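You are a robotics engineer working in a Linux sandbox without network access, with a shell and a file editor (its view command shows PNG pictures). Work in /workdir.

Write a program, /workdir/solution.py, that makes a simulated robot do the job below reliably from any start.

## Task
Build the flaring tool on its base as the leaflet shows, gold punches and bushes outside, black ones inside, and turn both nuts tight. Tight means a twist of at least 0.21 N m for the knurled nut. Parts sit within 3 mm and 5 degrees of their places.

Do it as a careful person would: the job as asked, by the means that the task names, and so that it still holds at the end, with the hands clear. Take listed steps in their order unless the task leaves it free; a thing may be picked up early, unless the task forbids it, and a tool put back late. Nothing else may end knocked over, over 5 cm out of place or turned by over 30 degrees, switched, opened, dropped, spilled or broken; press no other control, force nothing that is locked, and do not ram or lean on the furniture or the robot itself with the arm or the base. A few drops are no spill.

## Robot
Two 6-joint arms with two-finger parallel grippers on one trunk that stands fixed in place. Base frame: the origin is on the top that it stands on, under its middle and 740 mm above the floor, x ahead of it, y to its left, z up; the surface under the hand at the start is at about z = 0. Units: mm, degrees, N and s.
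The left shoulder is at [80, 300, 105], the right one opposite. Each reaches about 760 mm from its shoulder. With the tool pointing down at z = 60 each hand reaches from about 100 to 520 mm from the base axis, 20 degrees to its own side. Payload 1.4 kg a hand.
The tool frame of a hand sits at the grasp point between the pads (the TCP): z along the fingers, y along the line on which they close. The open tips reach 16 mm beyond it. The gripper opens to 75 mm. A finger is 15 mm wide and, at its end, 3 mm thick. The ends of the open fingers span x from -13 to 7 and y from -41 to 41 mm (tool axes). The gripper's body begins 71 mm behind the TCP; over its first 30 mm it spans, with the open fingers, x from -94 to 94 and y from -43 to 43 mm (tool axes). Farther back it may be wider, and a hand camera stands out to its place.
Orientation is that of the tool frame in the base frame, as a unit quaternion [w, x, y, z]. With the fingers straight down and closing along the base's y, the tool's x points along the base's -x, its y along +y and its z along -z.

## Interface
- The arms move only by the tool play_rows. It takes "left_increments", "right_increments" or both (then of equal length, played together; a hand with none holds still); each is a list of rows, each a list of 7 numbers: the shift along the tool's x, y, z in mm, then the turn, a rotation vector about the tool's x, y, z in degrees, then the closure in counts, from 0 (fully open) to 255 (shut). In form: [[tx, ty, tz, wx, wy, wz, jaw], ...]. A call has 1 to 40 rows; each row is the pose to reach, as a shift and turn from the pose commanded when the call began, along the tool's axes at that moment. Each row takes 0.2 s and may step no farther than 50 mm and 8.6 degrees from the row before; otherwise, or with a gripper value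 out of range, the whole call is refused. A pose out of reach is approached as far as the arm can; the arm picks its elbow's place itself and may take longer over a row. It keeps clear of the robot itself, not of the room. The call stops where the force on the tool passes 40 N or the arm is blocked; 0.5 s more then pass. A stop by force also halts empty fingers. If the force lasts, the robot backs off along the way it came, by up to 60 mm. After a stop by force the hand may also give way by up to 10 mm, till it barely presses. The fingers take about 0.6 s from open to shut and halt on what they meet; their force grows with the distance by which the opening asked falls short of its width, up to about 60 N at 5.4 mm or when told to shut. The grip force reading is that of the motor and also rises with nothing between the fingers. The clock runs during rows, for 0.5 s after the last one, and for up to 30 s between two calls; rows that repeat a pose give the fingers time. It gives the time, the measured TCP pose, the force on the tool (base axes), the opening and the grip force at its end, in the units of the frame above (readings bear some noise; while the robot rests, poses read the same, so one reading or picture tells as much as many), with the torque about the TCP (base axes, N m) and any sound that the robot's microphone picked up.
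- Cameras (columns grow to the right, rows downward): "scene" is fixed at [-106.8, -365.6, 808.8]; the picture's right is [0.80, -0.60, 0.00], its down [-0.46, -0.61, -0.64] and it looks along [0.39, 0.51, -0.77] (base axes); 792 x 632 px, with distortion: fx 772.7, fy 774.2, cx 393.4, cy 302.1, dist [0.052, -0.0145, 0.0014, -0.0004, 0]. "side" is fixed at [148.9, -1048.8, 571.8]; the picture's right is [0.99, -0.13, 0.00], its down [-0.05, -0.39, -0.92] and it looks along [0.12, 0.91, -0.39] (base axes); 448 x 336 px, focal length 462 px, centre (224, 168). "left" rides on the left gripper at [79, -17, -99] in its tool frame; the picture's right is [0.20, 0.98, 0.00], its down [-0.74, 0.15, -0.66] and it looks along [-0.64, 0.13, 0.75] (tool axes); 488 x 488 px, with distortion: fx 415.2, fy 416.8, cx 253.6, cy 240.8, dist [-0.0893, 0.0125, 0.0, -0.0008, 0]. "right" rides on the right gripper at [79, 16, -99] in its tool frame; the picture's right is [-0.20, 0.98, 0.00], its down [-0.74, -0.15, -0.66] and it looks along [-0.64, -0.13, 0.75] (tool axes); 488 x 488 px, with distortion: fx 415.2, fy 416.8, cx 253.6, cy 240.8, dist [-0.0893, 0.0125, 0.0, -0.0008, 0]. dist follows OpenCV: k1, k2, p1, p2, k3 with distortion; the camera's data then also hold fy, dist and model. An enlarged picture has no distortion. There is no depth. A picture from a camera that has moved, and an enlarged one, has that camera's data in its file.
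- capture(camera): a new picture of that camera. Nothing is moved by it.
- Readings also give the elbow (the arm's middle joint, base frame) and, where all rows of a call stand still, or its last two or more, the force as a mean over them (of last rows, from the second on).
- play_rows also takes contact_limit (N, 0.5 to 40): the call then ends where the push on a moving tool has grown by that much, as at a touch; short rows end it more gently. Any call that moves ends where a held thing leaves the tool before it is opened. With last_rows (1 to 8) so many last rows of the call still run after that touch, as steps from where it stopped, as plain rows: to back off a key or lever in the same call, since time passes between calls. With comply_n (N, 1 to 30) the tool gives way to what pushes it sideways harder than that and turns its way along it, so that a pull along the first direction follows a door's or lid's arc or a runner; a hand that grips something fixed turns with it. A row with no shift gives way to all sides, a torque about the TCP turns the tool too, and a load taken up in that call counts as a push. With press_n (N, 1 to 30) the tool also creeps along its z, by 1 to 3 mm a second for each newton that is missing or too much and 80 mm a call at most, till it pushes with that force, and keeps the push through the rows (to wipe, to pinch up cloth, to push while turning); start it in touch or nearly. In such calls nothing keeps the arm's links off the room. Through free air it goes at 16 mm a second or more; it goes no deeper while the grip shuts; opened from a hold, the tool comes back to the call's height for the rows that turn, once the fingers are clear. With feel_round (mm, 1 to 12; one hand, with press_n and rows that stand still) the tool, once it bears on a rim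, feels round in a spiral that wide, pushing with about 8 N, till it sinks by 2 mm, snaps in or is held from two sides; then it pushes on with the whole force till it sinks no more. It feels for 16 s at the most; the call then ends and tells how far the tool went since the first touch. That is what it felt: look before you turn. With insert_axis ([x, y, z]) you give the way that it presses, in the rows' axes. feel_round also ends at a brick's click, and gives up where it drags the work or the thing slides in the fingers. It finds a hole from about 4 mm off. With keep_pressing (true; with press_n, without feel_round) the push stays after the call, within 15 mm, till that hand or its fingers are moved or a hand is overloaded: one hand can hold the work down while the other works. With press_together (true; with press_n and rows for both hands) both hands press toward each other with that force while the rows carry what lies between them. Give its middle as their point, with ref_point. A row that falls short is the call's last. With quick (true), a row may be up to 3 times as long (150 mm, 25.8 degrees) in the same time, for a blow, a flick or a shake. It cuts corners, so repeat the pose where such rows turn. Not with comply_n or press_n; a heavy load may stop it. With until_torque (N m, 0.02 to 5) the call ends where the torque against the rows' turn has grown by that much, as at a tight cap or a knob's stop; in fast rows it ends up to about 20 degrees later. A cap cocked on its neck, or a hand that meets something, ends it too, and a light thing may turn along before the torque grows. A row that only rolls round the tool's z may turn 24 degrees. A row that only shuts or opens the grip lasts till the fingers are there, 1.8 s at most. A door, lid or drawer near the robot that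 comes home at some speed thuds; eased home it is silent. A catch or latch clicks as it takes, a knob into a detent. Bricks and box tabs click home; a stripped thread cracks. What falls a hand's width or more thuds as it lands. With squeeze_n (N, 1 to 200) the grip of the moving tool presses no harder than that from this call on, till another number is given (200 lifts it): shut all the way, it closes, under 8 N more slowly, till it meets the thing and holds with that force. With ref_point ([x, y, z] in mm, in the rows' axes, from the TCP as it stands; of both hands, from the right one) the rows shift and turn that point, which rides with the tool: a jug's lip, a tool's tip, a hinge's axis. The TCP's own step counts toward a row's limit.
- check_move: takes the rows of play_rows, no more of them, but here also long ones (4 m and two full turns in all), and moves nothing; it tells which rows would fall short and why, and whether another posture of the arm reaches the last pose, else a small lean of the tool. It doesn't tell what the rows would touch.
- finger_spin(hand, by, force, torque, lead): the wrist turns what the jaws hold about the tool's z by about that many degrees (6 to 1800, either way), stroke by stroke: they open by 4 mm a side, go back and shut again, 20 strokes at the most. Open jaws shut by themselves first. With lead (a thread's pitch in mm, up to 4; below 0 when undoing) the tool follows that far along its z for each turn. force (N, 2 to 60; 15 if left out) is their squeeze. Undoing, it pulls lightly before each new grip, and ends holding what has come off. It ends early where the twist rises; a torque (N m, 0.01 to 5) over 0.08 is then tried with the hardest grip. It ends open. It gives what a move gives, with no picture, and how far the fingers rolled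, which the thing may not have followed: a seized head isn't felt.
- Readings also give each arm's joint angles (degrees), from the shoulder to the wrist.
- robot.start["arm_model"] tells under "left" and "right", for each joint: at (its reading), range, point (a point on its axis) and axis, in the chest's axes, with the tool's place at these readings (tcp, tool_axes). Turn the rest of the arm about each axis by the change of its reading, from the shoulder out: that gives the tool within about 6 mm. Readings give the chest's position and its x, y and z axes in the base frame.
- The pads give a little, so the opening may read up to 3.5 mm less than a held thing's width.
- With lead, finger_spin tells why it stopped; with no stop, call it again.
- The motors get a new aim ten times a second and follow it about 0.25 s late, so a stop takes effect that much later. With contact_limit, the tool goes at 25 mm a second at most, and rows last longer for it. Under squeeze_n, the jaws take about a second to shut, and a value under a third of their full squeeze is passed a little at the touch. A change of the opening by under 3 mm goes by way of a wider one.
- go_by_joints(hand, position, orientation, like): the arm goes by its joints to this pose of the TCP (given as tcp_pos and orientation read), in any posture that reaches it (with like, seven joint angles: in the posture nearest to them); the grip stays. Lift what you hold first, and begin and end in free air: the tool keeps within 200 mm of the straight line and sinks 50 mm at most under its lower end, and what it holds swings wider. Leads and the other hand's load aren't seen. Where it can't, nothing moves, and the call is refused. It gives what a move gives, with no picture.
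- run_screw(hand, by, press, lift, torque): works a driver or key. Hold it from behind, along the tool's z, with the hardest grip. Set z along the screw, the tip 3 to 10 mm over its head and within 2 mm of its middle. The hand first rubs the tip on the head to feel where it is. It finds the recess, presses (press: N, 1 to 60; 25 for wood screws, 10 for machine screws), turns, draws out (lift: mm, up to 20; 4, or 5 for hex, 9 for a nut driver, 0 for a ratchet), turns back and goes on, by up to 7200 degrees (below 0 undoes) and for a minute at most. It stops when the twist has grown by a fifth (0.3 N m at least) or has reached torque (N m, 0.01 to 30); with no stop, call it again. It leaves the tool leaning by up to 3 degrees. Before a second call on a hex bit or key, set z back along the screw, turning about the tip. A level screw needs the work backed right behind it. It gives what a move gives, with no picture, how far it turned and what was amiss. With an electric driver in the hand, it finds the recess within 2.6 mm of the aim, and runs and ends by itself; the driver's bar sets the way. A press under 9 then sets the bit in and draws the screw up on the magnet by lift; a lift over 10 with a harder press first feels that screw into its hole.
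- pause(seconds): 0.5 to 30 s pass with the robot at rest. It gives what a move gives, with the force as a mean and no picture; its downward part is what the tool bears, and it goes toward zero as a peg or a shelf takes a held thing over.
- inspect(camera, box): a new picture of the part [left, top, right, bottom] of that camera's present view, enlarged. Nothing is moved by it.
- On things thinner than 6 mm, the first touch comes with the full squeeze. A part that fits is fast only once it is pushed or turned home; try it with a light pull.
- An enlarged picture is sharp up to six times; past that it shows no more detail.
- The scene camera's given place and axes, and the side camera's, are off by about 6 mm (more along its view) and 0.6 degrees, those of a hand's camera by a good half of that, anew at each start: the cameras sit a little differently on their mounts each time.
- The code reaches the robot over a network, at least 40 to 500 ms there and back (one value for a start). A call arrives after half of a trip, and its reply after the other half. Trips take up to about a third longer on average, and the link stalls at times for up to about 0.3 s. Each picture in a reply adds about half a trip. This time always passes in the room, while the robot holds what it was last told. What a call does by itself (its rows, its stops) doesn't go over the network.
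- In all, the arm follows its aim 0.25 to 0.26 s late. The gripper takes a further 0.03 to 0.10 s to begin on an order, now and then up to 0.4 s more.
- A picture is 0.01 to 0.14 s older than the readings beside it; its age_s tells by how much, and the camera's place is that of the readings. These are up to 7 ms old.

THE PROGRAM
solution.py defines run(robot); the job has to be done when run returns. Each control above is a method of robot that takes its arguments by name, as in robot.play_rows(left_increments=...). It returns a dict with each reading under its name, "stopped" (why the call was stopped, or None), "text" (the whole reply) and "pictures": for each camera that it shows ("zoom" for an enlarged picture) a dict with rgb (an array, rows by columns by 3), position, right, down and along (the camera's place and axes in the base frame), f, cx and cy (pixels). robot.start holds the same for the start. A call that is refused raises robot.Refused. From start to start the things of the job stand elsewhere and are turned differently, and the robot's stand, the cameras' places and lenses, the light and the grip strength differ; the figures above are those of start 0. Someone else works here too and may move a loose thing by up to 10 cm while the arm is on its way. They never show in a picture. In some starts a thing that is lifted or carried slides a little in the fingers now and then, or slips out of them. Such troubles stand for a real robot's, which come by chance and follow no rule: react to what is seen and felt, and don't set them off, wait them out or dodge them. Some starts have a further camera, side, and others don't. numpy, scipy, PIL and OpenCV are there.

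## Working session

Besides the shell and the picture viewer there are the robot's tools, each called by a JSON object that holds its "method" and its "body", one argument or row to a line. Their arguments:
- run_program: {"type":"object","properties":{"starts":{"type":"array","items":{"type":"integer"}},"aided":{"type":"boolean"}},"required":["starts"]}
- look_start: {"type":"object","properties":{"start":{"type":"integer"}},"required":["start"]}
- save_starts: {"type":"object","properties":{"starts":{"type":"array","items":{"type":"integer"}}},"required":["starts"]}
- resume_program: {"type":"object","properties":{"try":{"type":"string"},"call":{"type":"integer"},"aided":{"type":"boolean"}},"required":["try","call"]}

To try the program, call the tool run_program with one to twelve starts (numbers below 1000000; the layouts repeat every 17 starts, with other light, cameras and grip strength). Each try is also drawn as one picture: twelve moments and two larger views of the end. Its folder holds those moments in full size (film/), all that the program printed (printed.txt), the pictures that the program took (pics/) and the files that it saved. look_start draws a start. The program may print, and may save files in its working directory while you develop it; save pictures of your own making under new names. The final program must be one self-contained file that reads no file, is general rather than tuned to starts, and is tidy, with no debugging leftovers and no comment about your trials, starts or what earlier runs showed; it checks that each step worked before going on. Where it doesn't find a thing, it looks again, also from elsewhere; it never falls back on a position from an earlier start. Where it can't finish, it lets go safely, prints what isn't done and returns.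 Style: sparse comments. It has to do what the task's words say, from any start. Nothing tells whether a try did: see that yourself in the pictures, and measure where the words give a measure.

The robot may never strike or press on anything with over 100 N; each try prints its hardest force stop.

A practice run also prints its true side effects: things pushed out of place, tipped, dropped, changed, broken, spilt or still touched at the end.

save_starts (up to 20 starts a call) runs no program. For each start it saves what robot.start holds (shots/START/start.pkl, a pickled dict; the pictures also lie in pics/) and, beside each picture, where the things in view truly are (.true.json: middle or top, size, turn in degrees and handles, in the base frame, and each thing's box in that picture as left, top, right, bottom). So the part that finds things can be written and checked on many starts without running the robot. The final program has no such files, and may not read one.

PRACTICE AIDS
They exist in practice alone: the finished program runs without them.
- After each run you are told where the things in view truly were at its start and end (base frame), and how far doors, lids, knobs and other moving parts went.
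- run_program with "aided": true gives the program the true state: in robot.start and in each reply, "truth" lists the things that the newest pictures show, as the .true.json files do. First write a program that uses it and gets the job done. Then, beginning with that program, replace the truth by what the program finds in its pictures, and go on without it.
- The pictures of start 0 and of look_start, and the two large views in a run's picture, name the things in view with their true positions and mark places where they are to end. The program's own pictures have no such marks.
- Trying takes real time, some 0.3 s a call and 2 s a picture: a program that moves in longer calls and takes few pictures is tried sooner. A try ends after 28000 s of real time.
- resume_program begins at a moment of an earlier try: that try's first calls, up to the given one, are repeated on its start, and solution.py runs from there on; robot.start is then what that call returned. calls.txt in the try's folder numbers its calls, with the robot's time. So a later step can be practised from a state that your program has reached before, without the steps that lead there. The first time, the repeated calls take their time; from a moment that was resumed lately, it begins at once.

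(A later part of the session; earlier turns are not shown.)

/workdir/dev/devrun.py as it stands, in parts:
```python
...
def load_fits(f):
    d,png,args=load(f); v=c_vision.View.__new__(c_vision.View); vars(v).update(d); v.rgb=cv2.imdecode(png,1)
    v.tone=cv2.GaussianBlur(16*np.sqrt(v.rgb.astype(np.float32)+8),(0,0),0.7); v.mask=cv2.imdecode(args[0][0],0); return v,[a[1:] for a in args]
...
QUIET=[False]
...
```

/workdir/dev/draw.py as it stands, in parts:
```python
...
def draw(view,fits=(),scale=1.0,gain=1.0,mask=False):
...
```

```bash
cd /workdir; awk '/== punch plate.*seat/{f=1} f' runs/033_start75/log.txt | grep -v "   STOP\|TEXT" | cut -c1-200 | awk '/== gold punch/{n++} n>=3' | sed -n 1,130p; grep "drag\|now" runs/033_start75/log.txt | cut -c1-250
```

```text
1639 1267 == gold punch left [136.4 376.3   4.8] [230.  -75.    2.5] 29 [   0.    0.   13.    0. -110.   -0.]
1651 1289    fit#738 gold punch    sup 0.43 sc 0.19 n 242 [-1.3  0.6 -0.3 -0.  -0.  -1.3] [0.1 0.2 0.6]
1651 1289    fit#738 gold punch    sup 0.23 sc 0.09 n 122 [11.3  0.1  1.4 -3.  -3.5  0. ] [0.8 1.1 5.5]
1651 1289    fit#738 gold punch    sup 0.18 sc 0.07 n 196 [ 5.5  0.9  0.3 -3.2 -2.8  1.8] [0.4 0.9 4.7]
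1651 1289    fit#738 gold punch    sup 0.16 sc 0.06 n 190 [-13.6  -3.1   0.1   1.    4.   -2.3] [0.2 1.  3.8]
1651 1289    fit#738 gold punch    sup 0.23 sc 0.10 n 155 [-10.9  -2.2  -5.9  15.9   2.3   3.5] [0.5 0.6 2.6]
1651 1289    fit#738 gold punch    sup 0.24 sc 0.09 n 209 [-4.9  0.3 -2.8 -1.4 -4.4 -0.8] [0.4 0.6 2.4]
1651 1289    fit#738 gold punch    sup 0.19 sc 0.07 n 205 [ -7.9   5.2  -1.3 -12.6  -5.6  -6.3] [0.7 1.2 2.9]
1651 1289    fit#738 gold punch    sup 0.18 sc 0.07 n 154 [ 11.3   3.3  -0.3 -20.7 -11.7   0.1] [0.6 0.9 5.3]
1651 1289    fit#738 gold punch    sup 0.15 sc 0.06 n 173 [-12.7  -4.7   1.5   0.   -1.3  -0.1] [0.3 1.1 4.6]
1651 1289    fit#738 gold punch    sup 0.18 sc 0.08 n 214 [-6.6 -0.9 -0.3  0.9 -2.6  1.4] [0.2 0.9 4. ]
1651 1289    fit#738 gold punch    sup 0.14 sc 0.06 n 207 [ -4.3 -14.2   1.7  -2.5  -7.   13.2] [0.7 1.  5.5]
1651 1289    fit#738 gold punch    sup 0.16 sc 0.07 n 183 [  3.6 -12.2   1.6   4.    4.4  -5.1] [1.3 0.8 5.4]
1651 1289    fit#738 gold punch    sup 0.22 sc 0.10 n 190 [-3.6 -5.3  2.7 10.2 10.8  2.9] [0.8 0.5 3. ]
1651 1289    fit#738 gold punch    sup 0.47 sc 0.22 n 230 [ -1.   -0.6  -5.4   4.7 -19.4   8.1] [0.1 0.3 1.2]
1651 1289    fit#738 gold punch    sup 0.18 sc 0.08 n 215 [ -5.3   6.   -0.2 -16.1  17.7  -4.7] [0.5 1.1 3. ]
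1651 1289    fit#738 gold punch    sup 0.12 sc 0.05 n 221 [-8.5 10.3 -2.5  3.9 -1.9 -1.1] [0.5 1.1 3.6]
1651 1289    fit#738 gold punch    sup 0.27 sc 0.11 n 220 [-15.6  12.4  -3.7   8.1   2.8  -0. ] [0.9 0.8 3.2]
1651 1289    fit#738 gold punch    sup 0.11 sc 0.04 n 185 [-2.8 -9.1  2.2  1.3 -4.3 -6.3] [0.3 1.3 5.6]
1651 1289    fit#738 gold punch    sup 0.24 sc 0.11 n 224 [-13.8  -0.7   0.8   0.   -2.1   0.5] [0.2 0.4 1.6]
1652 1289    fit#738 gold punch    sup 0.22 sc 0.09 n 222 [-13.3  -2.3   1.8  -0.3   0.6  -5.8] [0.2 0.5 1.9]
1652 1289    fit#738 gold punch    sup 0.11 sc 0.04 n 171 [11.4  8.9 -0.6 -1.1  0.9 -5.3] [0.8 1.2 5.7]
1652 1289    fit#738 gold punch    sup 0.26 sc 0.09 n 228 [ -2.3 -14.6   2.2  -5.9   0.1  10.4] [0.4 0.8 4.3]
1652 1289    fit#738 gold punch    sup 0.30 sc 0.14 n 222 [-11.8 -15.8   2.9  -8.7  -5.3 -17.4] [0.4 0.6 2.4]
1652 1289    fit#738 gold punch    sup 0.23 sc 0.09 n 147 [  7.9 -10.7   1.4   7.8  13.1 -10.1] [0.6 0.9 4.3]
1652 1289    fit#738 gold punch    sup 0.27 sc 0.11 n 224 [-10.5  -1.3  -2.1  -0.    4.    0.7] [0.2 0.5 2. ]
1652 1289    fit#738 gold punch    sup 0.23 sc 0.10 n 250 [-10.2  -2.4  -3.4   0.4  -0.7  -6.2] [0.1 0.4 1.8]
1652 1289    fit#738 gold punch    sup 0.18 sc 0.08 n 237 [-5.3 11.1 -2.1 -2.8  1.6 -5.5] [0.4 0.9 3.5]
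1652 1289    fit#738 gold punch    sup 0.14 sc 0.06 n 171 [10.5 -2.4  1.6  0.9  0.  -8.9] [0.7 1.1 5.5]
1652 1289    fit#738 gold punch    sup 0.16 sc 0.07 n 222 [ 7.2 11.4 -1.7 -7.4 -4.2 -2.3] [0.7 0.9 4.6]
1652 1289    fit#738 gold punch    sup 0.13 sc 0.04 n 150 [-3.1 -8.1  1.1 -1.7 -1.4 16. ] [0.3 1.2 5.1]
1652 1289    fit#738 gold punch    sup 0.12 sc 0.05 n 251 [-4.7  0.5 -0.2 -1.8 -9.1 -3.3] [0.3 0.7 3.2]
1652 1289    fit#738 gold punch    sup 0.19 sc 0.08 n 252 [-12.   -5.4  -0.3  -0.3   1.    0.6] [0.1 0.7 3. ]
1652 1289    fit#738 gold punch    sup 0.14 sc 0.06 n 228 [  0.7 -13.7   2.  -12.5   7.9   6.1] [0.8 1.3 5.4]
1652 1289    fit#738 gold punch    sup 0.15 sc 0.06 n 178 [13.1 -5.6  3.6  0.5 -3.2 -5.8] [0.7 0.9 4.8]
1652 1289    fit#738 gold punch    sup 0.13 sc 0.05 n 191 [  5.4 -11.2   1.8  -7.2 -10.1  -0.5] [0.8 1.3 5.3]
1652 1289    fit#738 gold punch    sup 0.17 sc 0.07 n 255 [-9.9 -0.5  1.1 -3.2  7.9  5.5] [0.2 0.7 2.9]
1652 1289    fit#738 gold punch    sup 0.26 sc 0.11 n 254 [ -0.8   2.2   1.3  -2.7  18.1 -15.4] [0.1 0.5 2. ]
1652 1289    fit#738 gold punch    sup 0.15 sc 0.06 n 237 [-12.6   1.4  -0.7   3.   -1.2   0.3] [0.2 0.9 3.8]
1652 1289    fit#738 gold punch    sup 0.21 sc 0.09 n 202 [ 3.9 -1.   0.5 21.9  8.6 -2.2] [0.5 1.  4.5]
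1652 1289    fit#738 gold punch    sup 0.16 sc 0.07 n 227 [-4.2  2.3 -0.6  5.2  0.5  6.8] [0.3 0.8 4. ]
1653 1289    fit#738 gold punch    sup 0.22 sc 0.08 n 246 [-4.2 -0.5 -2.  -3.6  6.3 -2.1] [0.3 0.7 3.1]
1653 1289    fit#738 gold punch    sup 0.10 sc 0.04 n 194 [  6.5  -5.    1.6 -15.2 -15.  -12.1] [1.  1.3 5.5]
1653 1289    fit#738 gold punch    sup 0.24 sc 0.09 n 126 [ 7.6 -8.3  2.  -9.5 -3.3  1.4] [0.8 1.4 5.4]
1653 1289    fit#738 gold punch    sup 0.14 sc 0.06 n 251 [-10.6  -2.8   1.4  -7.7   2.1   4.4] [0.2 0.9 3.7]
1653 1289    fit#738 gold punch    sup 0.24 sc 0.10 n 250 [-11.9  -0.1   2.6   4.9   6.   -4.4] [0.2 0.7 2.9]
1653 1289    fit#738 gold punch    sup 0.24 sc 0.10 n 206 [ 3.8 -0.8  0.5 -7.8  4.9 -4.7] [0.4 0.9 4.2]
1653 1289    fit#738 gold punch    sup 0.15 sc 0.06 n 230 [ 2.  -2.5  0.   0.8 -4.4 -0. ] [0.4 1.  4.7]
1653 1289 SETBACK the gold punch is not where it was
1688 1303    fit#744 base          sup 0.80 sc 0.46 n 371 [ 3.5 -2.9  0.2 -0.   0.   0.1] [0.4 0.3 1. ]
1695 1320    fit#767 base          sup 0.71 sc 0.34 n 1452 [-0.3 -2.9  0.1 -0.1  0.1  0. ] [0.1 0.2 0.1]
1699 1326    fit#769 base          sup 0.74 sc 0.39 n 638 [-0.9  2.4 -1.  -0.4  0.1 -0.3] [0.1 0.1 0.4]
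1700 1326    fit#744 board         sup 0.82 sc 0.39 n 434 [-0.3 -0.5  0.4  0.  -0.   0.2] [0.4 0.5 1. ]
1703 1331    fit#771 base          sup 0.65 sc 0.31 n 1372 [ 0.5 -1.7 -0.8 -0.1 -0.1  0.2] [0.1 0.2 0.2]
1703 1331    fit#771 gold punch    sup 0.19 sc 0.10 n 49 [ 0.   0.   1.4 -0.   0.  -0. ] [0.3 0.3 0.7]
1708 1336    fit#773 base          sup 0.71 sc 0.36 n 735 [ 2.   0.3  0.4 -0.4  0.1 -0. ] [0.3 0.1 0.3]
1708 1336    fit#773 gold punch    sup 0.36 sc 0.20 n 77 [ 0.  -0.  16.3  0.   0.  -0. ] [0.3 0.2 0.5]
1717 1344    fit#775 base          sup 0.75 sc 0.38 n 795 [ 0.4 -0.1 -0.3 -0.3  0.1  0.2] [0.3 0.2 0.3]
1717 1344    fit#775 gold punch    sup 0.22 sc 0.14 n 32 [ 0.   0.  -8.8 -0.   0.  -0. ] [0.3 0.3 0.8]
1717 1344    fit#747 collar        sup 0.43 sc 0.22 n 61 [-0.9 -3.5 -0.1  0.   0.  -3.7] [0.5 0.8 1. ]
1717 1344    fit#747 collar        sup 0.39 sc 0.15 n 91 [-0.3 -2.7 -0.1  0.  -0.  -3.9] [0.5 0.7 1. ]
1717 1344    fit#747 gold bush     sup 0.57 sc 0.25 n 61 [ 2.2 -3.1 -0.1 -0.   0.1  4.8] [0.4 0.5 1. ]
1717 1344    fit#747 gold bush     sup 0.47 sc 0.23 n 59 [ 2.2 -3.3 -0.1 -0.1  0.5 -6.9] [0.4 0.5 1. ]
1717 1344    fit#747 gold bush     sup 0.60 sc 0.28 n 51 [ 1.5 -3.1 -0.1  0.2 -0.6  7.2] [0.4 0.5 1. ]
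1717 1344    fit#747 gold bush     sup 0.37 sc 0.14 n 74 [ 1.8 -0.4 -0.   0.1 -0.2  5.4] [0.5 0.6 1. ]
1717 1344    fit#747 gold bush     sup 0.52 sc 0.20 n 47 [-3.  -5.4 -0.1  0.1  0.   0. ] [0.4 0.6 1. ]
1718 1344    fit#747 gold punch    sup 0.26 sc 0.15 n 46 [-1.9 -0.7 -0.  -0.1  0.1 -3.2] [1.3 0.5 1. ]
1718 1344    fit#747 gold punch    sup 0.21 sc 0.10 n 50 [-2.1 -0.1 -0.   0.1 -0.2  2.9] [1.  0.5 1. ]
1718 1344       pin gold bush [142.7 372.9   6.7] 0.77 tilt 83 -173
1718 1344    fit#751 collar        sup 0.41 sc 0.19 n 104 [ 3.9  0.9  0.   0.9  0.5 -5. ] [0.4 0.5 1. ]
1718 1344    fit#751 collar        sup 0.45 sc 0.18 n 141 [ 3.7  0.7  0.   1.   0.5 -3.4] [0.4 0.5 1. ]
1718 1344    fit#751 collar        sup 0.25 sc 0.11 n 142 [-5.2  1.3  0.  -0.  -0.   0. ] [0.4 0.5 1. ]
1718 1344    fit#751 gold bush     sup 0.34 sc 0.18 n 92 [ 6.4 -2.6 -0.1 -0.2  0.4 -5.5] [0.4 0.5 1. ]
1718 1344    fit#751 gold bush     sup 0.47 sc 0.22 n 58 [-4.9 -2.  -0.  -0.   0.1 -5.6] [0.4 0.5 1. ]
1718 1344    fit#751 gold bush     sup 0.43 sc 0.19 n 92 [ 6.4 -2.3 -0.   0.1 -0.2  6.9] [0.4 0.5 1. ]
1718 1344    fit#751 gold bush     sup 0.40 sc 0.14 n 67 [-1.1 -1.5 -0.   0.  -0.1  3.1] [0.6 0.5 1. ]
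1718 1344    fit#751 gold bush     sup 0.43 sc 0.17 n 81 [-0.1 -1.5 -0.   0.   0.  -0. ] [0.3 0.5 1. ]
1718 1344    fit#751 gold punch    sup 0.87 sc 0.45 n 58 [-5.  -1.  -0.  -0.  -0.2 -4.2] [0.4 0.4 1. ]
1718 1344    fit#751 gold punch    sup 0.88 sc 0.46 n 60 [-5.2  0.2  0.   0.2 -1.   9.9] [0.3 0.4 1. ]
1718 1344       pin gold punch [134.7 375.9   4.9] 1.17 tilt 83 -169
1719 1344    fit#763 collar        sup 0.34 sc 0.15 n 104 [ 3.4  0.8  0.   0.1  0.1 -4.1] [0.5 0.5 1. ]
1719 1344    fit#763 collar        sup 0.46 sc 0.19 n 141 [ 3.5  0.2  0.   1.2  0.7 -1.5] [0.4 0.5 1. ]
1719 1344    fit#763 collar        sup 0.24 sc 0.10 n 144 [-5.   2.1  0.   0.   0.   0. ] [0.3 0.5 1. ]
1719 1344    fit#763 gold bush     sup 0.50 sc 0.21 n 92 [ 6.5 -2.6 -0.  -0.1  0.1 -5.5] [0.4 0.5 1. ]
1720 1344    fit#763 gold bush     sup 0.45 sc 0.18 n 92 [ 6.5 -2.3 -0.   0.2 -0.3  7.5] [0.4 0.5 1. ]
1720 1344    fit#763 gold bush     sup 0.50 sc 0.22 n 59 [-4.8 -2.  -0.1 -0.   0.1 -3.9] [0.4 0.5 1. ]
1720 1344    fit#763 gold bush     sup 0.37 sc 0.16 n 66 [-1.7 -2.4 -0.1 -0.  -0.  -1.6] [0.6 0.5 1. ]
1720 1344    fit#763 gold bush     sup 0.42 sc 0.15 n 81 [ 2.9 -4.9 -0.1  0.1  0.   0. ] [0.4 0.6 1. ]
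1720 1344    fit#763 gold punch    sup 0.87 sc 0.47 n 58 [-5.  -1.  -0.  -0.  -0.2 -4.2] [0.4 0.4 1. ]
1720 1344    fit#763 gold punch    sup 0.41 sc 0.16 n 87 [ 3.3 -1.1 -0.   0.1  0.2 -6. ] [0.4 0.5 1. ]
1720 1344       pin gold punch [134.6 375.9   4.9] 1.18 tilt 83 -169
1720 1344   missing ['gold punch'] [765, 765, 520]
1725 1353   missing ['gold punch'] [765, 765, 520]
1727 1355   missing ['gold punch'] [765, 765, 520]
1729 1358   missing ['gold punch'] [765, 765, 520]
1735 1367   missing ['gold punch'] [765, 765, 520]
1739 1374   missing ['gold punch'] [765, 765, 520]
1741 1377   missing ['gold punch'] [765, 765, 520]
1746 1384   missing ['gold punch'] [765, 765, 520]
1751 1391   missing ['gold punch'] [765, 765, 520]
1755 1398   missing ['gold punch'] [765, 765, 520]
1760 1406   missing ['gold punch'] [765, 765, 520]
1764 1410   missing ['gold punch'] [765, 765, 520]
1768 1416   missing ['gold punch'] [765, 765, 520]
1773 1423   missing ['gold punch'] [765, 765, 520]
1775 1427   missing ['gold punch'] [765, 765, 520]
1778 1431   missing ['gold punch'] [765, 765, 520]
1781 1434   missing ['gold punch'] [765, 765, 520]
1783 1437   missing ['gold punch'] [765, 765, 520]
1788 1444   missing ['gold punch'] [765, 765, 520]
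1793 1450   missing ['gold punch'] [765, 765, 520]
1796 1455   missing ['gold punch'] [765, 765, 520]
1800 1462   missing ['gold punch'] [765, 765, 520]
1803 1467   missing ['gold punch'] [765, 765, 520]
1808 1474   missing ['gold punch'] [785, 765, 520]
1812 1482   missing ['gold punch'] [785, 765, 520]
1818 1491   missing ['gold punch'] [785, 765, 520]
1823 1499   missing ['gold punch'] [785, 765, 520]
1825 1503   missing ['gold punch'] [785, 765, 520]
1830 1510   missing ['gold punch'] [785, 765, 520]
1835 1517   missing ['gold punch'] [785, 765, 520]
1839 1522   missing ['gold punch'] [785, 765, 520]
1843 1528   missing ['gold punch'] [785, 765, 520]
1847 1531   missing ['gold punch'] [785, 765, 520]
1853 1540   missing ['gold punch'] [785, 765, 520]
1856 1543   missing ['gold punch'] [785, 765, 520]
1859 1545   missing ['gold punch'] [785, 765, 520]
1865 1553   missing ['gold punch'] [785, 765, 520]
1867 1555   missing ['gold punch'] [785, 765, 520]
1871 1559   missing ['gold punch'] [785, 765, 520]
 463  363 == drag left [-313.8 -102.1] [458.9  50.9   0.    0.    0.   98. ] [204.9  -8.8   0.    0.    0.  152.5] [ 212.9   40.4    0.    -0.    -0.  -171.1]
 485  387   dragged [20.6 -3.2  3.7] [11.0, 1.0, -2.5]
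 500  404    now [ 244.7   20.2    0.    -0.    -0.  -178.7]
 500  404 == drag right [-25.4  65.2] [ 244.7   20.2    0.    -0.    -0.  -178.7] [ 224.5   59.     0.    -0.    -0.  -159.3] [ 232.7   42.9    0.    -0.    -0.  -146.3]
 518  423   dragged [10.  -8.5  1.2] [2.7, -10.2, -1.2]
 533  438    now [ 235.1   47.3    0.    -0.    -0.  -162.3]
```

```bash
cd /workdir; cat src/c_vision.py; sed -n 1,259p src/g_find.py
```

```text
from b_shapes import *


# ---------------------------------------------------------------- pictures and model fitting

def camera_pose(picture):
    u, _, vt = np.linalg.svd(np.array([picture["right"], picture["down"], picture["along"]], float).T)
    return frame(u @ vt, picture["position"])


class View:
    def __init__(self, picture, T=None):
        self.T = camera_pose(picture) if T is None else T
        self.f = np.array([picture["f"], picture.get("fy", picture["f"])])
        self.c = np.array([picture["cx"], picture["cy"]])
        self.dist, self.arm = picture.get("dist"), None
        self.rgb = np.asarray(picture["rgb"], np.uint8)
        self.size = np.array(self.rgb.shape[1::-1])
        self.mask = np.zeros(self.rgb.shape[:2], np.uint8)

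    @property
    def eye(self):
        return self.T[:3, 3]

    def tone(self):
        return cv2.GaussianBlur(16 * np.sqrt(self.rgb.astype(np.float32) + 8), (0, 0), 0.7)

    def lens(self, x):
        if self.dist is not None:
            k1, k2, p1, p2, k3 = self.dist
            a, b = x[..., 0], x[..., 1]
            r = a * a + b * b
            k = 1 + np.minimum(r, 1.5) * (k1 + np.minimum(r, 1.5) * (k2 + r * k3))
            x = np.stack([a * k + 2 * p1 * a * b + p2 * (r + 2 * a * a),
                          b * k + 2 * p2 * a * b + p1 * (r + 2 * b * b)], -1)
        return x * self.f + self.c

    def project(self, P):
        X = (P - self.eye) @ self.T[:3, :3]
        return self.lens(np.clip(X[..., :2] / np.maximum(X[..., 2:], 1), -6, 6))

    def ray(self, uv):
        x = (uv - self.c) / self.f
        for _ in range(6):
            x = x - (self.lens(x) - uv) / self.f
        return unit(np.concatenate([x, np.ones_like(x[..., :1])], -1) @ self.T[:3, :3].T)

    def ground(self, uv, z=0.0):
        d = self.ray(uv)
        return self.eye + d * (z - self.eye[2]) / np.minimum(d[..., 2:], -0.02)

    def scale(self, point):
        return self.f[0] / norm(point - self.eye)

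    def shows(self, uv, border=3):
        ok = ((uv > border) & (uv < self.size - 1 - border)).all(-1)
        ok[ok] = self.mask[uv[ok, 1].astype(int), uv[ok, 0].astype(int)] == 0
        return ok

    def paint(self, hulls, canvas=None):
        """The silhouette of convex bodies, each given by its corners."""
        canvas = np.zeros_like(self.mask) if canvas is None else canvas
        for H in hulls:
            H = H[(H - self.eye) @ self.T[:3, 2] > 8]
            if len(H) > 2:
                cv2.fillConvexPoly(canvas, cv2.convexHull(np.int32(self.project(H) * 4)), 1, shift=2)
        return canvas

    def filled(self, other):
        """This view with its masked parts taken from another view of the same camera."""
        out = copy.copy(self)
        out.rgb, out.mask = np.where(self.mask[..., None], other.rgb, self.rgb), self.mask & other.mask
        return out

    def cover(self, things):
        return self.paint([s.corners() for s in solids_of(things)])

    def profiles(self, uv, n, reach):
        s = np.arange(-reach - 1, reach + 1.01, 0.5)
        total = 0
        for side in (-1.5, 0, 1.5):
            at = np.float32(uv[:, None] + s[:, None] * n[:, None] + side * (n[:, None, ::-1] * (1, -1)))
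            total = total + cv2.remap(self.tone, at[..., 0], at[..., 1], cv2.INTER_LINEAR,
                                      borderMode=cv2.BORDER_REPLICATE) / 3
        return s[1:-1], np.sqrt(((total[:, 2:] - total[:, :-2]) ** 2).mean(2))

    def edge_peaks(self, uv, n, reach):
        s, g = self.profiles(uv, n, np.ceil(reach) + 1)
        left, mid, right = g[:, :-2], g[:, 1:-1], g[:, 2:]
        peak = (mid >= left) & (mid > right) & (mid > 2)
        offset = s[1:-1] + 0.25 * (left - right) / np.minimum(left - 2 * mid + right, -1e-6)
        return np.where(peak, offset, 0), np.where(peak, mid / (mid + 6), 0)


def hidden(P, eye, solids, shrink=0.0):
    out = np.zeros(len(P), bool)
    if len(P):
        sight = unit(P - eye)
        axis = unit(sight.mean(0))
        cone = angle(sight, axis).max()
        for s in solids:
            to = s.T[:3, 3] - eye
            if angle(to, axis) < cone + 90 * norm(s.half) / norm(to):
                out |= s.blocks(P, eye, shrink)
    return out


def visible_edges(view, things, others=(), pixels=4.0):
    spacing = pixels / view.scale(things[0].centre)
    P, tangent = [], []
    for t in things:
        p, d = t.shape.outline(apply(inv(t.T), view.eye), spacing)
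        P.append(apply(t.T, p))
        tangent.append(d @ t.T[:3, :3].T)
    P, tangent = np.concatenate(P), np.concatenate(tangent)
    ok = view.shows(view.project(P))
    P, tangent = P[ok], tangent[ok]
    ok = ~hidden(P + unit(view.eye - P) * 1.2, view.eye, solids_of(things) + list(others), 0.3)
    P, tangent = P[ok], tangent[ok]
    uv = view.project(P)
    return P, uv, unit(view.project(P + 0.05 * tangent) - uv)[:, ::-1] * (-1, 1)


def balance(n):
    """Each edge's direction bin, and a weight that keeps long straight edges from outvoting the rest."""
    bins = np.round(heading(n) / 22.5).astype(int) % 8
    weight = (np.bincount(bins, minlength=8)[bins] + 4.0) ** -0.7
    return bins, weight / weight.sum()


def best_shifts(view, uv, n, reach, count):
    """The shifts of the picture, within reach, that lay most of these edges on edges."""
    if not hasattr(view, "fields"):
        tone = cv2.GaussianBlur(view.tone, (0, 0), 1.2)
        gx, gy = cv2.Sobel(tone, -1, 1, 0) / 8, cv2.Sobel(tone, -1, 0, 1) / 8
        xx, xy, yy = (gx * gx).mean(2), (gx * gy).mean(2), (gy * gy).mean(2)
        view.fields = [np.where(view.mask, 0.1, (xx * c * c + 2 * xy * c * s + yy * s * s) ** 2 / (xx + yy + 6) ** 2)
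                       .astype(np.float32)
                       for c, s in zip(np.cos(np.arange(8) * np.pi / 8), np.sin(np.arange(8) * np.pi / 8))]
    votes = np.zeros((2 * reach + 1,) * 2, np.float32)
    bins, weight = balance(n)
    for k in np.unique(bins):
        field, total = np.pad(view.fields[k], reach, constant_values=0.1), 0 * votes
        for u, v in np.round(uv[bins == k]).astype(int):
            total += field[v:v + 2 * reach + 1, u:u + 2 * reach + 1]
        votes += total * weight[bins == k][0]
    v, u = np.nonzero(votes >= cv2.dilate(votes, np.ones((7, 7))))
    return [(votes[v[k], u[k]], np.array([u[k], v[k]]) - reach) for k in np.argsort(-votes[v, u])[:count]]


class Fit:
    """Lays the edges of a rigid group of things on the edges in a view.

    spread is the prior spread (or covariance) of a shift and a turn along the given axes; reach is how
    far (mm) the edges may be off. With search (mm), the best few shifts of some tries are each followed up.
    """

    def __init__(self, view, things, spread, others=(), axes=np.eye(3), reach=2.5, search=0.0, tries=(np.zeros(6),),
                 keep=3):
        self.view, self.things, self.others, self.pivot = view, things, others, frame(axes, things[0].centre)
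        C = np.diag(np.square(spread, dtype=float)) if np.ndim(spread) == 1 else spread
        starts = self.coarse(search, tries, C[:3, :3], keep) if search else []
        results = [self.refine(x, inv(C), reach) for x in starts or [np.zeros(6)]]
        self.score, self.support, self.x, self.info, self.uv, self.like = max(
            results, key=lambda r: r[0] - 0.003 * r[2] @ inv(C) @ r[2])
        self.move, self.count, self.covariance = self.moved(self.x), len(self.like), inv(self.info + inv(C))
        self.T = self.move @ things[0].T

    def moved(self, x):
        return self.pivot @ from_twist(x) @ inv(self.pivot)

    def edges(self, x, pixels):
        D = self.moved(x)
        return visible_edges(self.view, [Thing(t.shape, D @ t.T) for t in self.things], self.others, pixels)

    def coarse(self, search, tries, C, keep):
        view, found, starts = self.view, [], []
        for x in tries:
            P, uv, n = self.edges(x, 5)
            if len(P) > 5:
                centre = P.mean(0)
                J = (view.project(centre + self.pivot[:3, :3].T) - view.project(centre)).T
                gain = C @ J.T @ inv(J @ C @ J.T + 0.01 * np.eye(2))
                found += [(votes, x + np.r_[gain @ d, 0, 0, 0])
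                          for votes, d in best_shifts(view, uv, n, int(search * view.scale(centre)) + 1, keep)]
        found.sort(key=lambda f: -f[0])
        for votes, x in found:
            if len(starts) < keep and votes > 0.6 * found[0][0] and all(norm(x - s) > 2 for s in starts):
                starts.append(x)
        return starts

    def refine(self, x, prior, reach):
        view, F = self.view, self.pivot
        scale = view.scale(F[:3, 3])
        for shrink in (1, 0.6, 0.35, 0.15, 0):
            P, uv, n = self.edges(x, 4)
            if not len(P):
                return 0.0, 0.0, x, np.zeros((6, 6)), uv, np.zeros(0)
            width = max(reach * shrink * scale, 1.3, 0.2 * scale)
            offset, strength = view.edge_peaks(uv, n, width)
            P = apply(inv(F @ from_twist(x)), P)
            at = [(view.project(apply(F @ from_twist(x + d), P)) * n).sum(1) for d in np.eye(7, 6, -1) * 0.01]
            J, first = (np.array(at[1:]) - at[0]).T / 0.01, x
            for _ in range(4):
                error = offset - (J @ (x - first))[:, None]
                like = strength * np.exp(-2 * (error / width) ** 2)
                pick = np.arange(len(P)), like.argmax(1)
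                weight = like[pick] / (4 + width ** 2 / 2)
                info = (J.T * weight) @ J
                x = x + np.linalg.solve(info + prior, J.T @ (weight * error[pick]) - prior @ x)
        weight = balance(n)[1]
        return weight @ like[pick], weight @ (like[pick] > 0.15), x, info, uv, like[pick]


def spins(axis, most, step=1.5):
    return [np.r_[0, 0, 0, a * unit(axis)] for a in np.linspace(-most, most, 1 + 2 * int(most / step))]
from f_calib import *


# ---------------------------------------------------------------- finding things

TABLE = np.array([(40.0, 720.0), (-640.0, 720.0)])


def colour_map(view, colour):
    """Where the picture has this colour, judged against the table's colour in the same camera."""
    if not hasattr(view, "shades"):
        c = np.log((cv2.GaussianBlur(view.rgb.astype(np.float32), (0, 0), 0.9) + 4) / (view.white + 4))
        view.shades = c.mean(2), c[..., 0] - c[..., 1], c[..., 1] - c[..., 2]
    light, red, yellow = view.shades
    if colour == "gold":
        return (yellow > 0.36) & (red > -0.1) & (red < 0.45)
    if colour == "red":
        return (red > 0.28) & (yellow < 0.1)
    if colour == "blue":
        return (yellow < -0.36) & (red + yellow < -0.6) & (light > -1.1)
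    if colour == "black":
        return (light < -0.72) & (yellow < 0.12) & (red < 0.2) & (red + yellow > -0.75)
    if colour == "wood":
        return (red > 0.07) & (red < 0.3) & (yellow > 0.08) & (yellow < 0.45)
    if colour == "steel":
        return (red + 1.5 * yellow - 0.2 * np.maximum(light, 0) < -0.2) & (light > -0.65) & (red + yellow > -0.6)
    table = (abs(red) < 0.09) & (yellow < 0.1) & (yellow - 0.3 * np.maximum(light, 0) > -0.11) & (light > -0.7)
    return table if colour == "table" else ~table & ~colour_map(view, "wood")


def sample(view, image, P):
    """The image's value where each point falls, 0 where it cannot be seen."""
    uv = view.project(P)
    ok = view.shows(uv, 1)
    out = np.zeros(ok.shape, np.float32)
    u, v = np.round(uv[ok]).astype(int).T
    out[ok] = image[v, u]
    return out


def colour_share(view, thing, others=()):
    """How much of what can be seen of a thing has its colour."""
    hulls = [s.corners() for s in thing.solids()[:None if thing.shape.round else 1]]
    if thing.shape is DOWEL and abs(thing.T[2, 2]) > 0.8:
        hulls = [H[H[:, 2] > thing.centre[2]] for H in hulls]
    v, u = np.nonzero(view.paint(hulls) > view.mask)
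    pick = slice(None, None, len(u) // 300 + 1)
    u, v = u[pick], v[pick]
    P = view.eye + view.ray(np.stack([u, v], 1)) * (norm(thing.centre - view.eye) - thing.shape.hi[1])
    seen = colour_map(view, thing.shape.colour)[v, u][~hidden(P, view.eye, others)]
    return seen.sum() / max(len(seen), 1)


def seen_share(view, thing, others=()):
    P = apply(thing.T, thing.shape.edges[::len(thing.shape.edges) // 60, 0])
    return (view.shows(view.project(P)) & ~hidden(P + 3 * unit(view.eye - P), view.eye, others, 1.0)).mean()


def looks_right(view, fit, others, least):
    """Steel may glare, so the colour is not asked for where a whole plate fits well."""
    thing = Thing(fit.things[0].shape, fit.T)
    return colour_share(view, thing, others) > least or (
        thing.shape in PLATES and fit.support > 0.68 and seen_share(view, thing, others) > 0.7)


def outline_guesses(view, shape, known, count):
    """The level poses at which a plate's top best meets edges in the picture, redrawn as if seen from above."""
    reach, top, found = 200 if view.arm else 400, shape.hi[2], []
    middle = view.ground(view.size * (0.5, 0.4 if view.arm else 0.5), top)
    blank = np.zeros((2 * reach, 2 * reach, 3))
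    above = View({"f": 8000, "cx": reach, "cy": reach, "rgb": blank}, shift(*middle) @ shift(z=1e4) @ DOWN)
    poses = shift(*middle[:2]) @ turn(2, np.arange(0, 180, 3))
    outlines = [visible_edges(above, [Thing(shape, T)])[1:] for T in poses]
    uv = np.float32(view.project(above.ground(np.moveaxis(np.indices(above.size)[::-1], 0, -1), top)))
    above.rgb = cv2.remap(view.rgb, uv, None, cv2.INTER_LINEAR)
    taken = view.mask | view.cover(t for t in known if t.shape is not RACK)
    above.mask = cv2.dilate(cv2.remap(taken, uv, None, cv2.INTER_NEAREST, borderValue=1), np.ones((5, 5)))
    peaks = [(votes, shift(*(above.ground(above.c + d, top) - middle)) @ T)
             for T, outline in zip(poses, outlines) for votes, d in best_shifts(above, *outline, reach, count)]
    for _, T in sorted(peaks, key=lambda p: -p[0]):
        if len(found) < count and all(norm((T - other)[:3, 3]) > 12 for other in found):
            found.append(T)
            yield T


def slab_guesses(view, shape, z, known, count):
    """The level poses, with the underside at z, at which a big thing's top best covers its colour."""
    lo, hi = shape.solids[0].corners().min(0), shape.solids[0].corners().max(0)
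    x, y = grid(np.linspace(lo[0] + 5, hi[0] - 5, 10), np.linspace(lo[1] + 5, hi[1] - 5, 5))
    inner = np.stack([x, y, np.full_like(x, hi[2])], 1)
    rim = (abs(x - x.mean()) > np.ptp(x) / 2.01, abs(y) > np.ptp(y) / 2.01)
    outer = np.concatenate([inner[rim[k]] + 15 * np.sign(inner[rim[k]] - inner.mean(0)) * np.eye(3)[k] for k in (0, 1)])
    image = colour_map(view, shape.colour) * np.float32(2) - 1
    image[view.cover(t for t in known if t.shape.colour == shape.colour or t.shape is LEAFLET) > 0] = -1
    if shape is RACK:
        image[view.cover(t for t in known if t.shape in PLATES) > 0] = 0
    if shape is LEAFLET:
        x, y = grid(np.arange(470, 680, 10), np.arange(-350, 400, 12))
        inner = grid((4, 40, 90, 140), np.linspace(-203, 203, 16), [0]).T
        outer = np.concatenate([apply(inv(LEAFLET_SLANT), grid([-12], np.linspace(-200, 200, 14), [0]).T),
                                grid((10, 30, 50, 70), (-238, -222, 222, 238), [0]).T])
        turns = turn(2, np.arange(-15, 16, 2.5)) @ LEAFLET_SLANT
    else:
        x, y = grid(*(np.arange(*span, hi[1] / 13 + 3) for span in TABLE))
        near = cv2.dilate(np.where(view.mask, 0, image), np.ones((7, 7)))
        ok = np.sum([sample(view, near, np.stack([x + u, y + v, 0 * x + z + hi[2]], 1)) > 0
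                     for u, v in grid((-0.6, 0, 0.6), (-0.6, 0, 0.6)).T * hi[1]], 0) > 2
        x, y, turns = x[ok], y[ok], turn(2, np.arange(0, 360 if shape is BOARD else 180, 5))
    terms = [(image, inner), (-image, outer)]
    if shape is BOARD:
        terms += [(colour_map(view, colour) * np.float32(1.5),
                   np.concatenate([grid((u - 5, u + 5), (v - 5, v + 5), [w + part.hi[2] - 3]).T
                                   for part, u, v, w in BOARD_STOCK if part.colour == colour]))
                  for colour in ("gold", "blue", "black")]
    at = np.stack([x, y, 0 * x + z], 1)
    score = np.array([sum(sample(view, values, at[:, None] + apply(R, P)).mean(1) for values, P in terms) for R in turns])
    found = []
    while len(found) < count and score.size and score.max() > 0.4:
        k, i = np.unravel_index(score.argmax(), score.shape)
        found += [shift(*at[i]) @ turns[k] @ R for R in turn(2, [0, 90] if shape is RACK else [0])]
        score[:, norm(at - at[i], axis=1) < (60 if shape is BOARD else 30)] = -2
    return found


def stocked(board):
    return [Thing(shape, board.T @ shift(x, y, z), board) for shape, x, y, z in BOARD_STOCK]


def find_slab(view, shape, known):
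    """The best place of a big thing in a view, with its worth."""
    others, loose, found = solids_of(known), shape in PLATES, [(0.0, None)]
    for T in itertools.chain(slab_guesses(view, shape, 12 * loose, known, 6),
                             outline_guesses(view, shape, known, 3) if loose else ()):
        thing = Thing(shape, T)
        fit = Fit(view, [thing] + (stocked(thing) if shape is BOARD else []),
                  (12, 12, 10, 6, 5, 3) if loose else (12, 12, 5, 0.7, 0.7, 3), others,
                  T[:3, :3] if loose else np.eye(3), 5, 16 if loose else 40, spins(UP, 4.5), 2)
        thing.T = fit.T
        log('      slab', shape.name, thing.centre, round(fit.support, 2), round(colour_share(view, thing, others), 2), round(seen_share(view, thing), 2))
        if seen_share(view, thing) > 0.35 and looks_right(view, fit, others, 0.35):
            found.append((fit.support, thing))
        if found[-1][0] > 0.8:
            break
    return max(found, key=lambda f: f[0])


def floor_under(P, supports):
    z = np.zeros(P.shape[:-1])
    for s in supports:
        over = (abs(s.local(P))[..., :2] < s.half[:2]).all(-1)
        z = np.maximum(z, over * (s.T[2, 3] + s.half[2]))
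    return z


def skin(shape, spacing):
    """Points on a shape's edges and barrels."""
    P = [shape.edges[::max(1, round(spacing / shape.pitch)), 0]]
    for x, y, r, z0, z1 in shape.barrels:
        a, z = grid(np.arange(8) * np.pi / 4, np.arange(z0, z1, spacing))
        P.append(np.stack([x + r * np.cos(a), y + r * np.sin(a), z], 1))
    return np.concatenate(P)


def height_above(shape, T, supports):
    P = apply(T, skin(shape, 3))
    return (P[..., 2] - floor_under(P, supports)).min(-1)


def resting_tilts(shape):
    if shape in PUNCH.values():
        return 83, 180
    if shape in BUSH.values():
        return 0, 82, 90, 180
    return (0, 90, 180) if shape is NUT else (0, 90)


def pin_guesses(view, shape, blob, corner, supports):
    """Poses of a turned part whose silhouette best matches a blob, with how well they do."""
    v, u = np.nonzero(blob)
    uv = np.array([u.mean(), v.mean()]) + corner
    middle = (shape.lo + shape.hi) / 2
    near = [s for s in supports if min(s.distance(view.ground(uv, z)) for z in (10, 40)) < 22]
    levels = {0} | {round(s.T[2, 3] + s.extent[2]) for s in near}
    stances = [(tilt, level, 0.1 * (tilt == 180)) for tilt in resting_tilts(shape) for level in levels]
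    stances += [(0, level - shape.shank, 0.05) for level in levels if 0 < shape.shank < level]
    stances += [(tilt, 0, 0.12) for tilt in (35, 50, 65, 115, 135) if near and shape.hi[2] > 20]
    found = []
    for tilt, level, odd in stances:
        for R in turn(2, np.arange(0, 360, 15) if tilt % 180 else [0]) @ turn(1, tilt):
            hulls = [apply(R, s.corners() - middle) for s in shape.solids]
            low = min(H[:, 2].min() for H in hulls)
            for cut in (-20, 3, 18) if shape is DOWEL and tilt == 0 else [-99]:
                part = [np.maximum(H, (-99, -99, cut)) for H in hulls]
                lump = np.average([H.mean(0) for H in part], 0, [s.half[0] * s.half[2] for s in shape.solids])
                centre = view.ground(uv, level - low + lump[2]) - lump
                canvas = np.zeros(blob.shape, np.uint8)
                for H in part:
                    outline = cv2.convexHull(np.int32((view.project(H + centre) - corner) * 4))
                    cv2.fillConvexPoly(canvas, outline, 1, shift=2)
                overlap = (canvas & blob).sum() / (canvas | blob).sum()
                found.append((overlap - odd, tilt, level, shift(*centre) @ R @ shift(*-middle)))
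    found.sort(key=lambda f: -f[0])
    out = []
    for overlap, tilt, level, T in found[:60]:
        if overlap > max(0.25, found[0][0] - 0.25) and sum(o[1:3] == (tilt, level) for o in out) < 2:
            if level not in levels or -8 < height_above(shape, T, near) < 3:
                out.append((overlap, tilt, level, T))
    return [(overlap, T) for overlap, _, _, T in out[:5]]


def blobs(view, colour, blank):
    """Patches of one colour, each as a cut-out mask, the cut-out's corner and its area in square mm."""
    image = np.uint8(colour_map(view, colour) & (blank == 0) & (view.mask == 0))
    image = cv2.morphologyEx(image, cv2.MORPH_CLOSE, np.ones((3, 3)))
    count, labels, stats, centres = cv2.connectedComponentsWithStats(image)
    for k in range(1, count):
        x, y, w, h, pixels = stats[k]
        scale = view.scale(view.ground(centres[k], 10))
        if pixels > 10 and 25 < pixels / scale ** 2 < 1800 and max(w, h) < 60 * scale:
            pad = int(20 * scale)
            blob = np.pad(np.uint8(labels[y:y + h, x:x + w] == k), pad)
            cv2.fillPoly(blob, cv2.findContours(blob, cv2.RETR_EXTERNAL, cv2.CHAIN_APPROX_NONE)[0], 1)
            yield blob, np.array([x - pad, y - pad]), view.ground(centres[k], 10)


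def find_pins(view, shapes, known):
    """The turned parts of these shapes that a view shows besides the known things, each with its worth."""
    others, found = solids_of(known), []
    supports = solids_of(t for t in known if not t.shape.round and t.shape is not LEAFLET)
    bores = [rod(apply(t.T, (x, y, z - 1)), apply(t.T, (x, y, z)), r + 2) for t in known for x, y, z, r, _ in t.shape.holes]
    for colour in sorted({shape.colour for shape in shapes}):
        alike = [t for t in known if t.shape.colour == colour or t.shape.round or t.shape is LEAFLET]
        covered = solids_of(alike) + bores + solids_of(t for t in known if t.shape is BASE)[1:]
        blank = view.paint([Solid(s.T, s.half + 2, s.rounded).corners() for s in covered])
        for blob, corner, at in blobs(view, colour, blank):
            if not ((TABLE[:, 0] < at[:2]) & (at[:2] < TABLE[:, 1])).all():
                continue
            fits = [(0.0, None)]
            for shape in (s for s in PINS if s.colour == colour):
                for overlap, T in pin_guesses(view, shape, blob, corner, supports):
                    lying = lies(shape, T)
                    fit = Fit(view, [Thing(shape, T)], (4, 4, 1, 1 + 2 * lying, 1 + 2 * lying, 8), others, reach=2,
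                              search=6, tries=spins(UP, 8 * lying, 4), keep=2 - lying)
                    if fit.support > 0.45 and seen_share(view, Thing(shape, fit.T), others) > 0.6:
                        fits.append((fit.score + fit.support / 2 + overlap / 2, Thing(shape, fit.T)))
            worth, thing = max(fits, key=lambda f: f[0])
            thing and log('      pin', thing.shape.name, thing.centre, round(worth, 2), 'tilt', round(angle(thing.T[:3, 2], UP)), round(heading(thing.T[:3, 2])))
            if worth > 0.75 and thing.shape in shapes:
                found.append((worth, thing))
    return found


def fit_tumbled(view, thing, others):
    """The pose of a turned part in a close view, however it may have come to rest."""
    shape = thing.shape
    poses = [shift(*thing.centre) @ turn(2, yaw) @ turn(1, tilt) @ shift(z=-shape.hi[2] / 2) for tilt in range(0, 181, 30)
             for yaw in np.arange(0, 360, 360 / (1 + int(11 * np.sin(np.radians(tilt)))))]
    return max((Fit(view, [Thing(shape, T)], (6, 6, 6, 15, 15, 15), others, reach=4, search=14, keep=1) for T in poses),
               key=lambda fit: fit.score * (fit.count > 60))
```

```bash
cd /workdir; cat > /tmp/t3.py <<'E'
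import sys; sys.path[:0]=['/workdir/dev','/workdir/src']
from benches import *
out=[]
for r,n in (('033_start71',564),('033_start75',738)):
    v,args=load_fits('/workdir/runs/%s/fits/%04d.pkl'%(r,n))
    things,a,k=args[0]; QUIET[0]=True
    f=Fit(v,things,*a,**k); print(f.support,f.x,v.size,v.f)
    im=draw(v,[f],1,mask=False); out+= [cv2.resize(v.rgb[...,::-1],(488,488)),cv2.resize(im,(488,488))]
cv2.imwrite('/workdir/viz/t3.png',np.vstack([np.hstack(out[:2]),np.hstack(out[2:])]))
E
python3 /tmp/t3.py
```

```text
0.4984802781108046 [-2.4 -1.5 -0.1  0.2  0.  -0.4] [488 488] [1115.2 1115.2]
0.42745709020970907 [-1.3  0.6 -0.3 -0.  -0.  -1.3] [488 488] [1111.3 1111.3]
```

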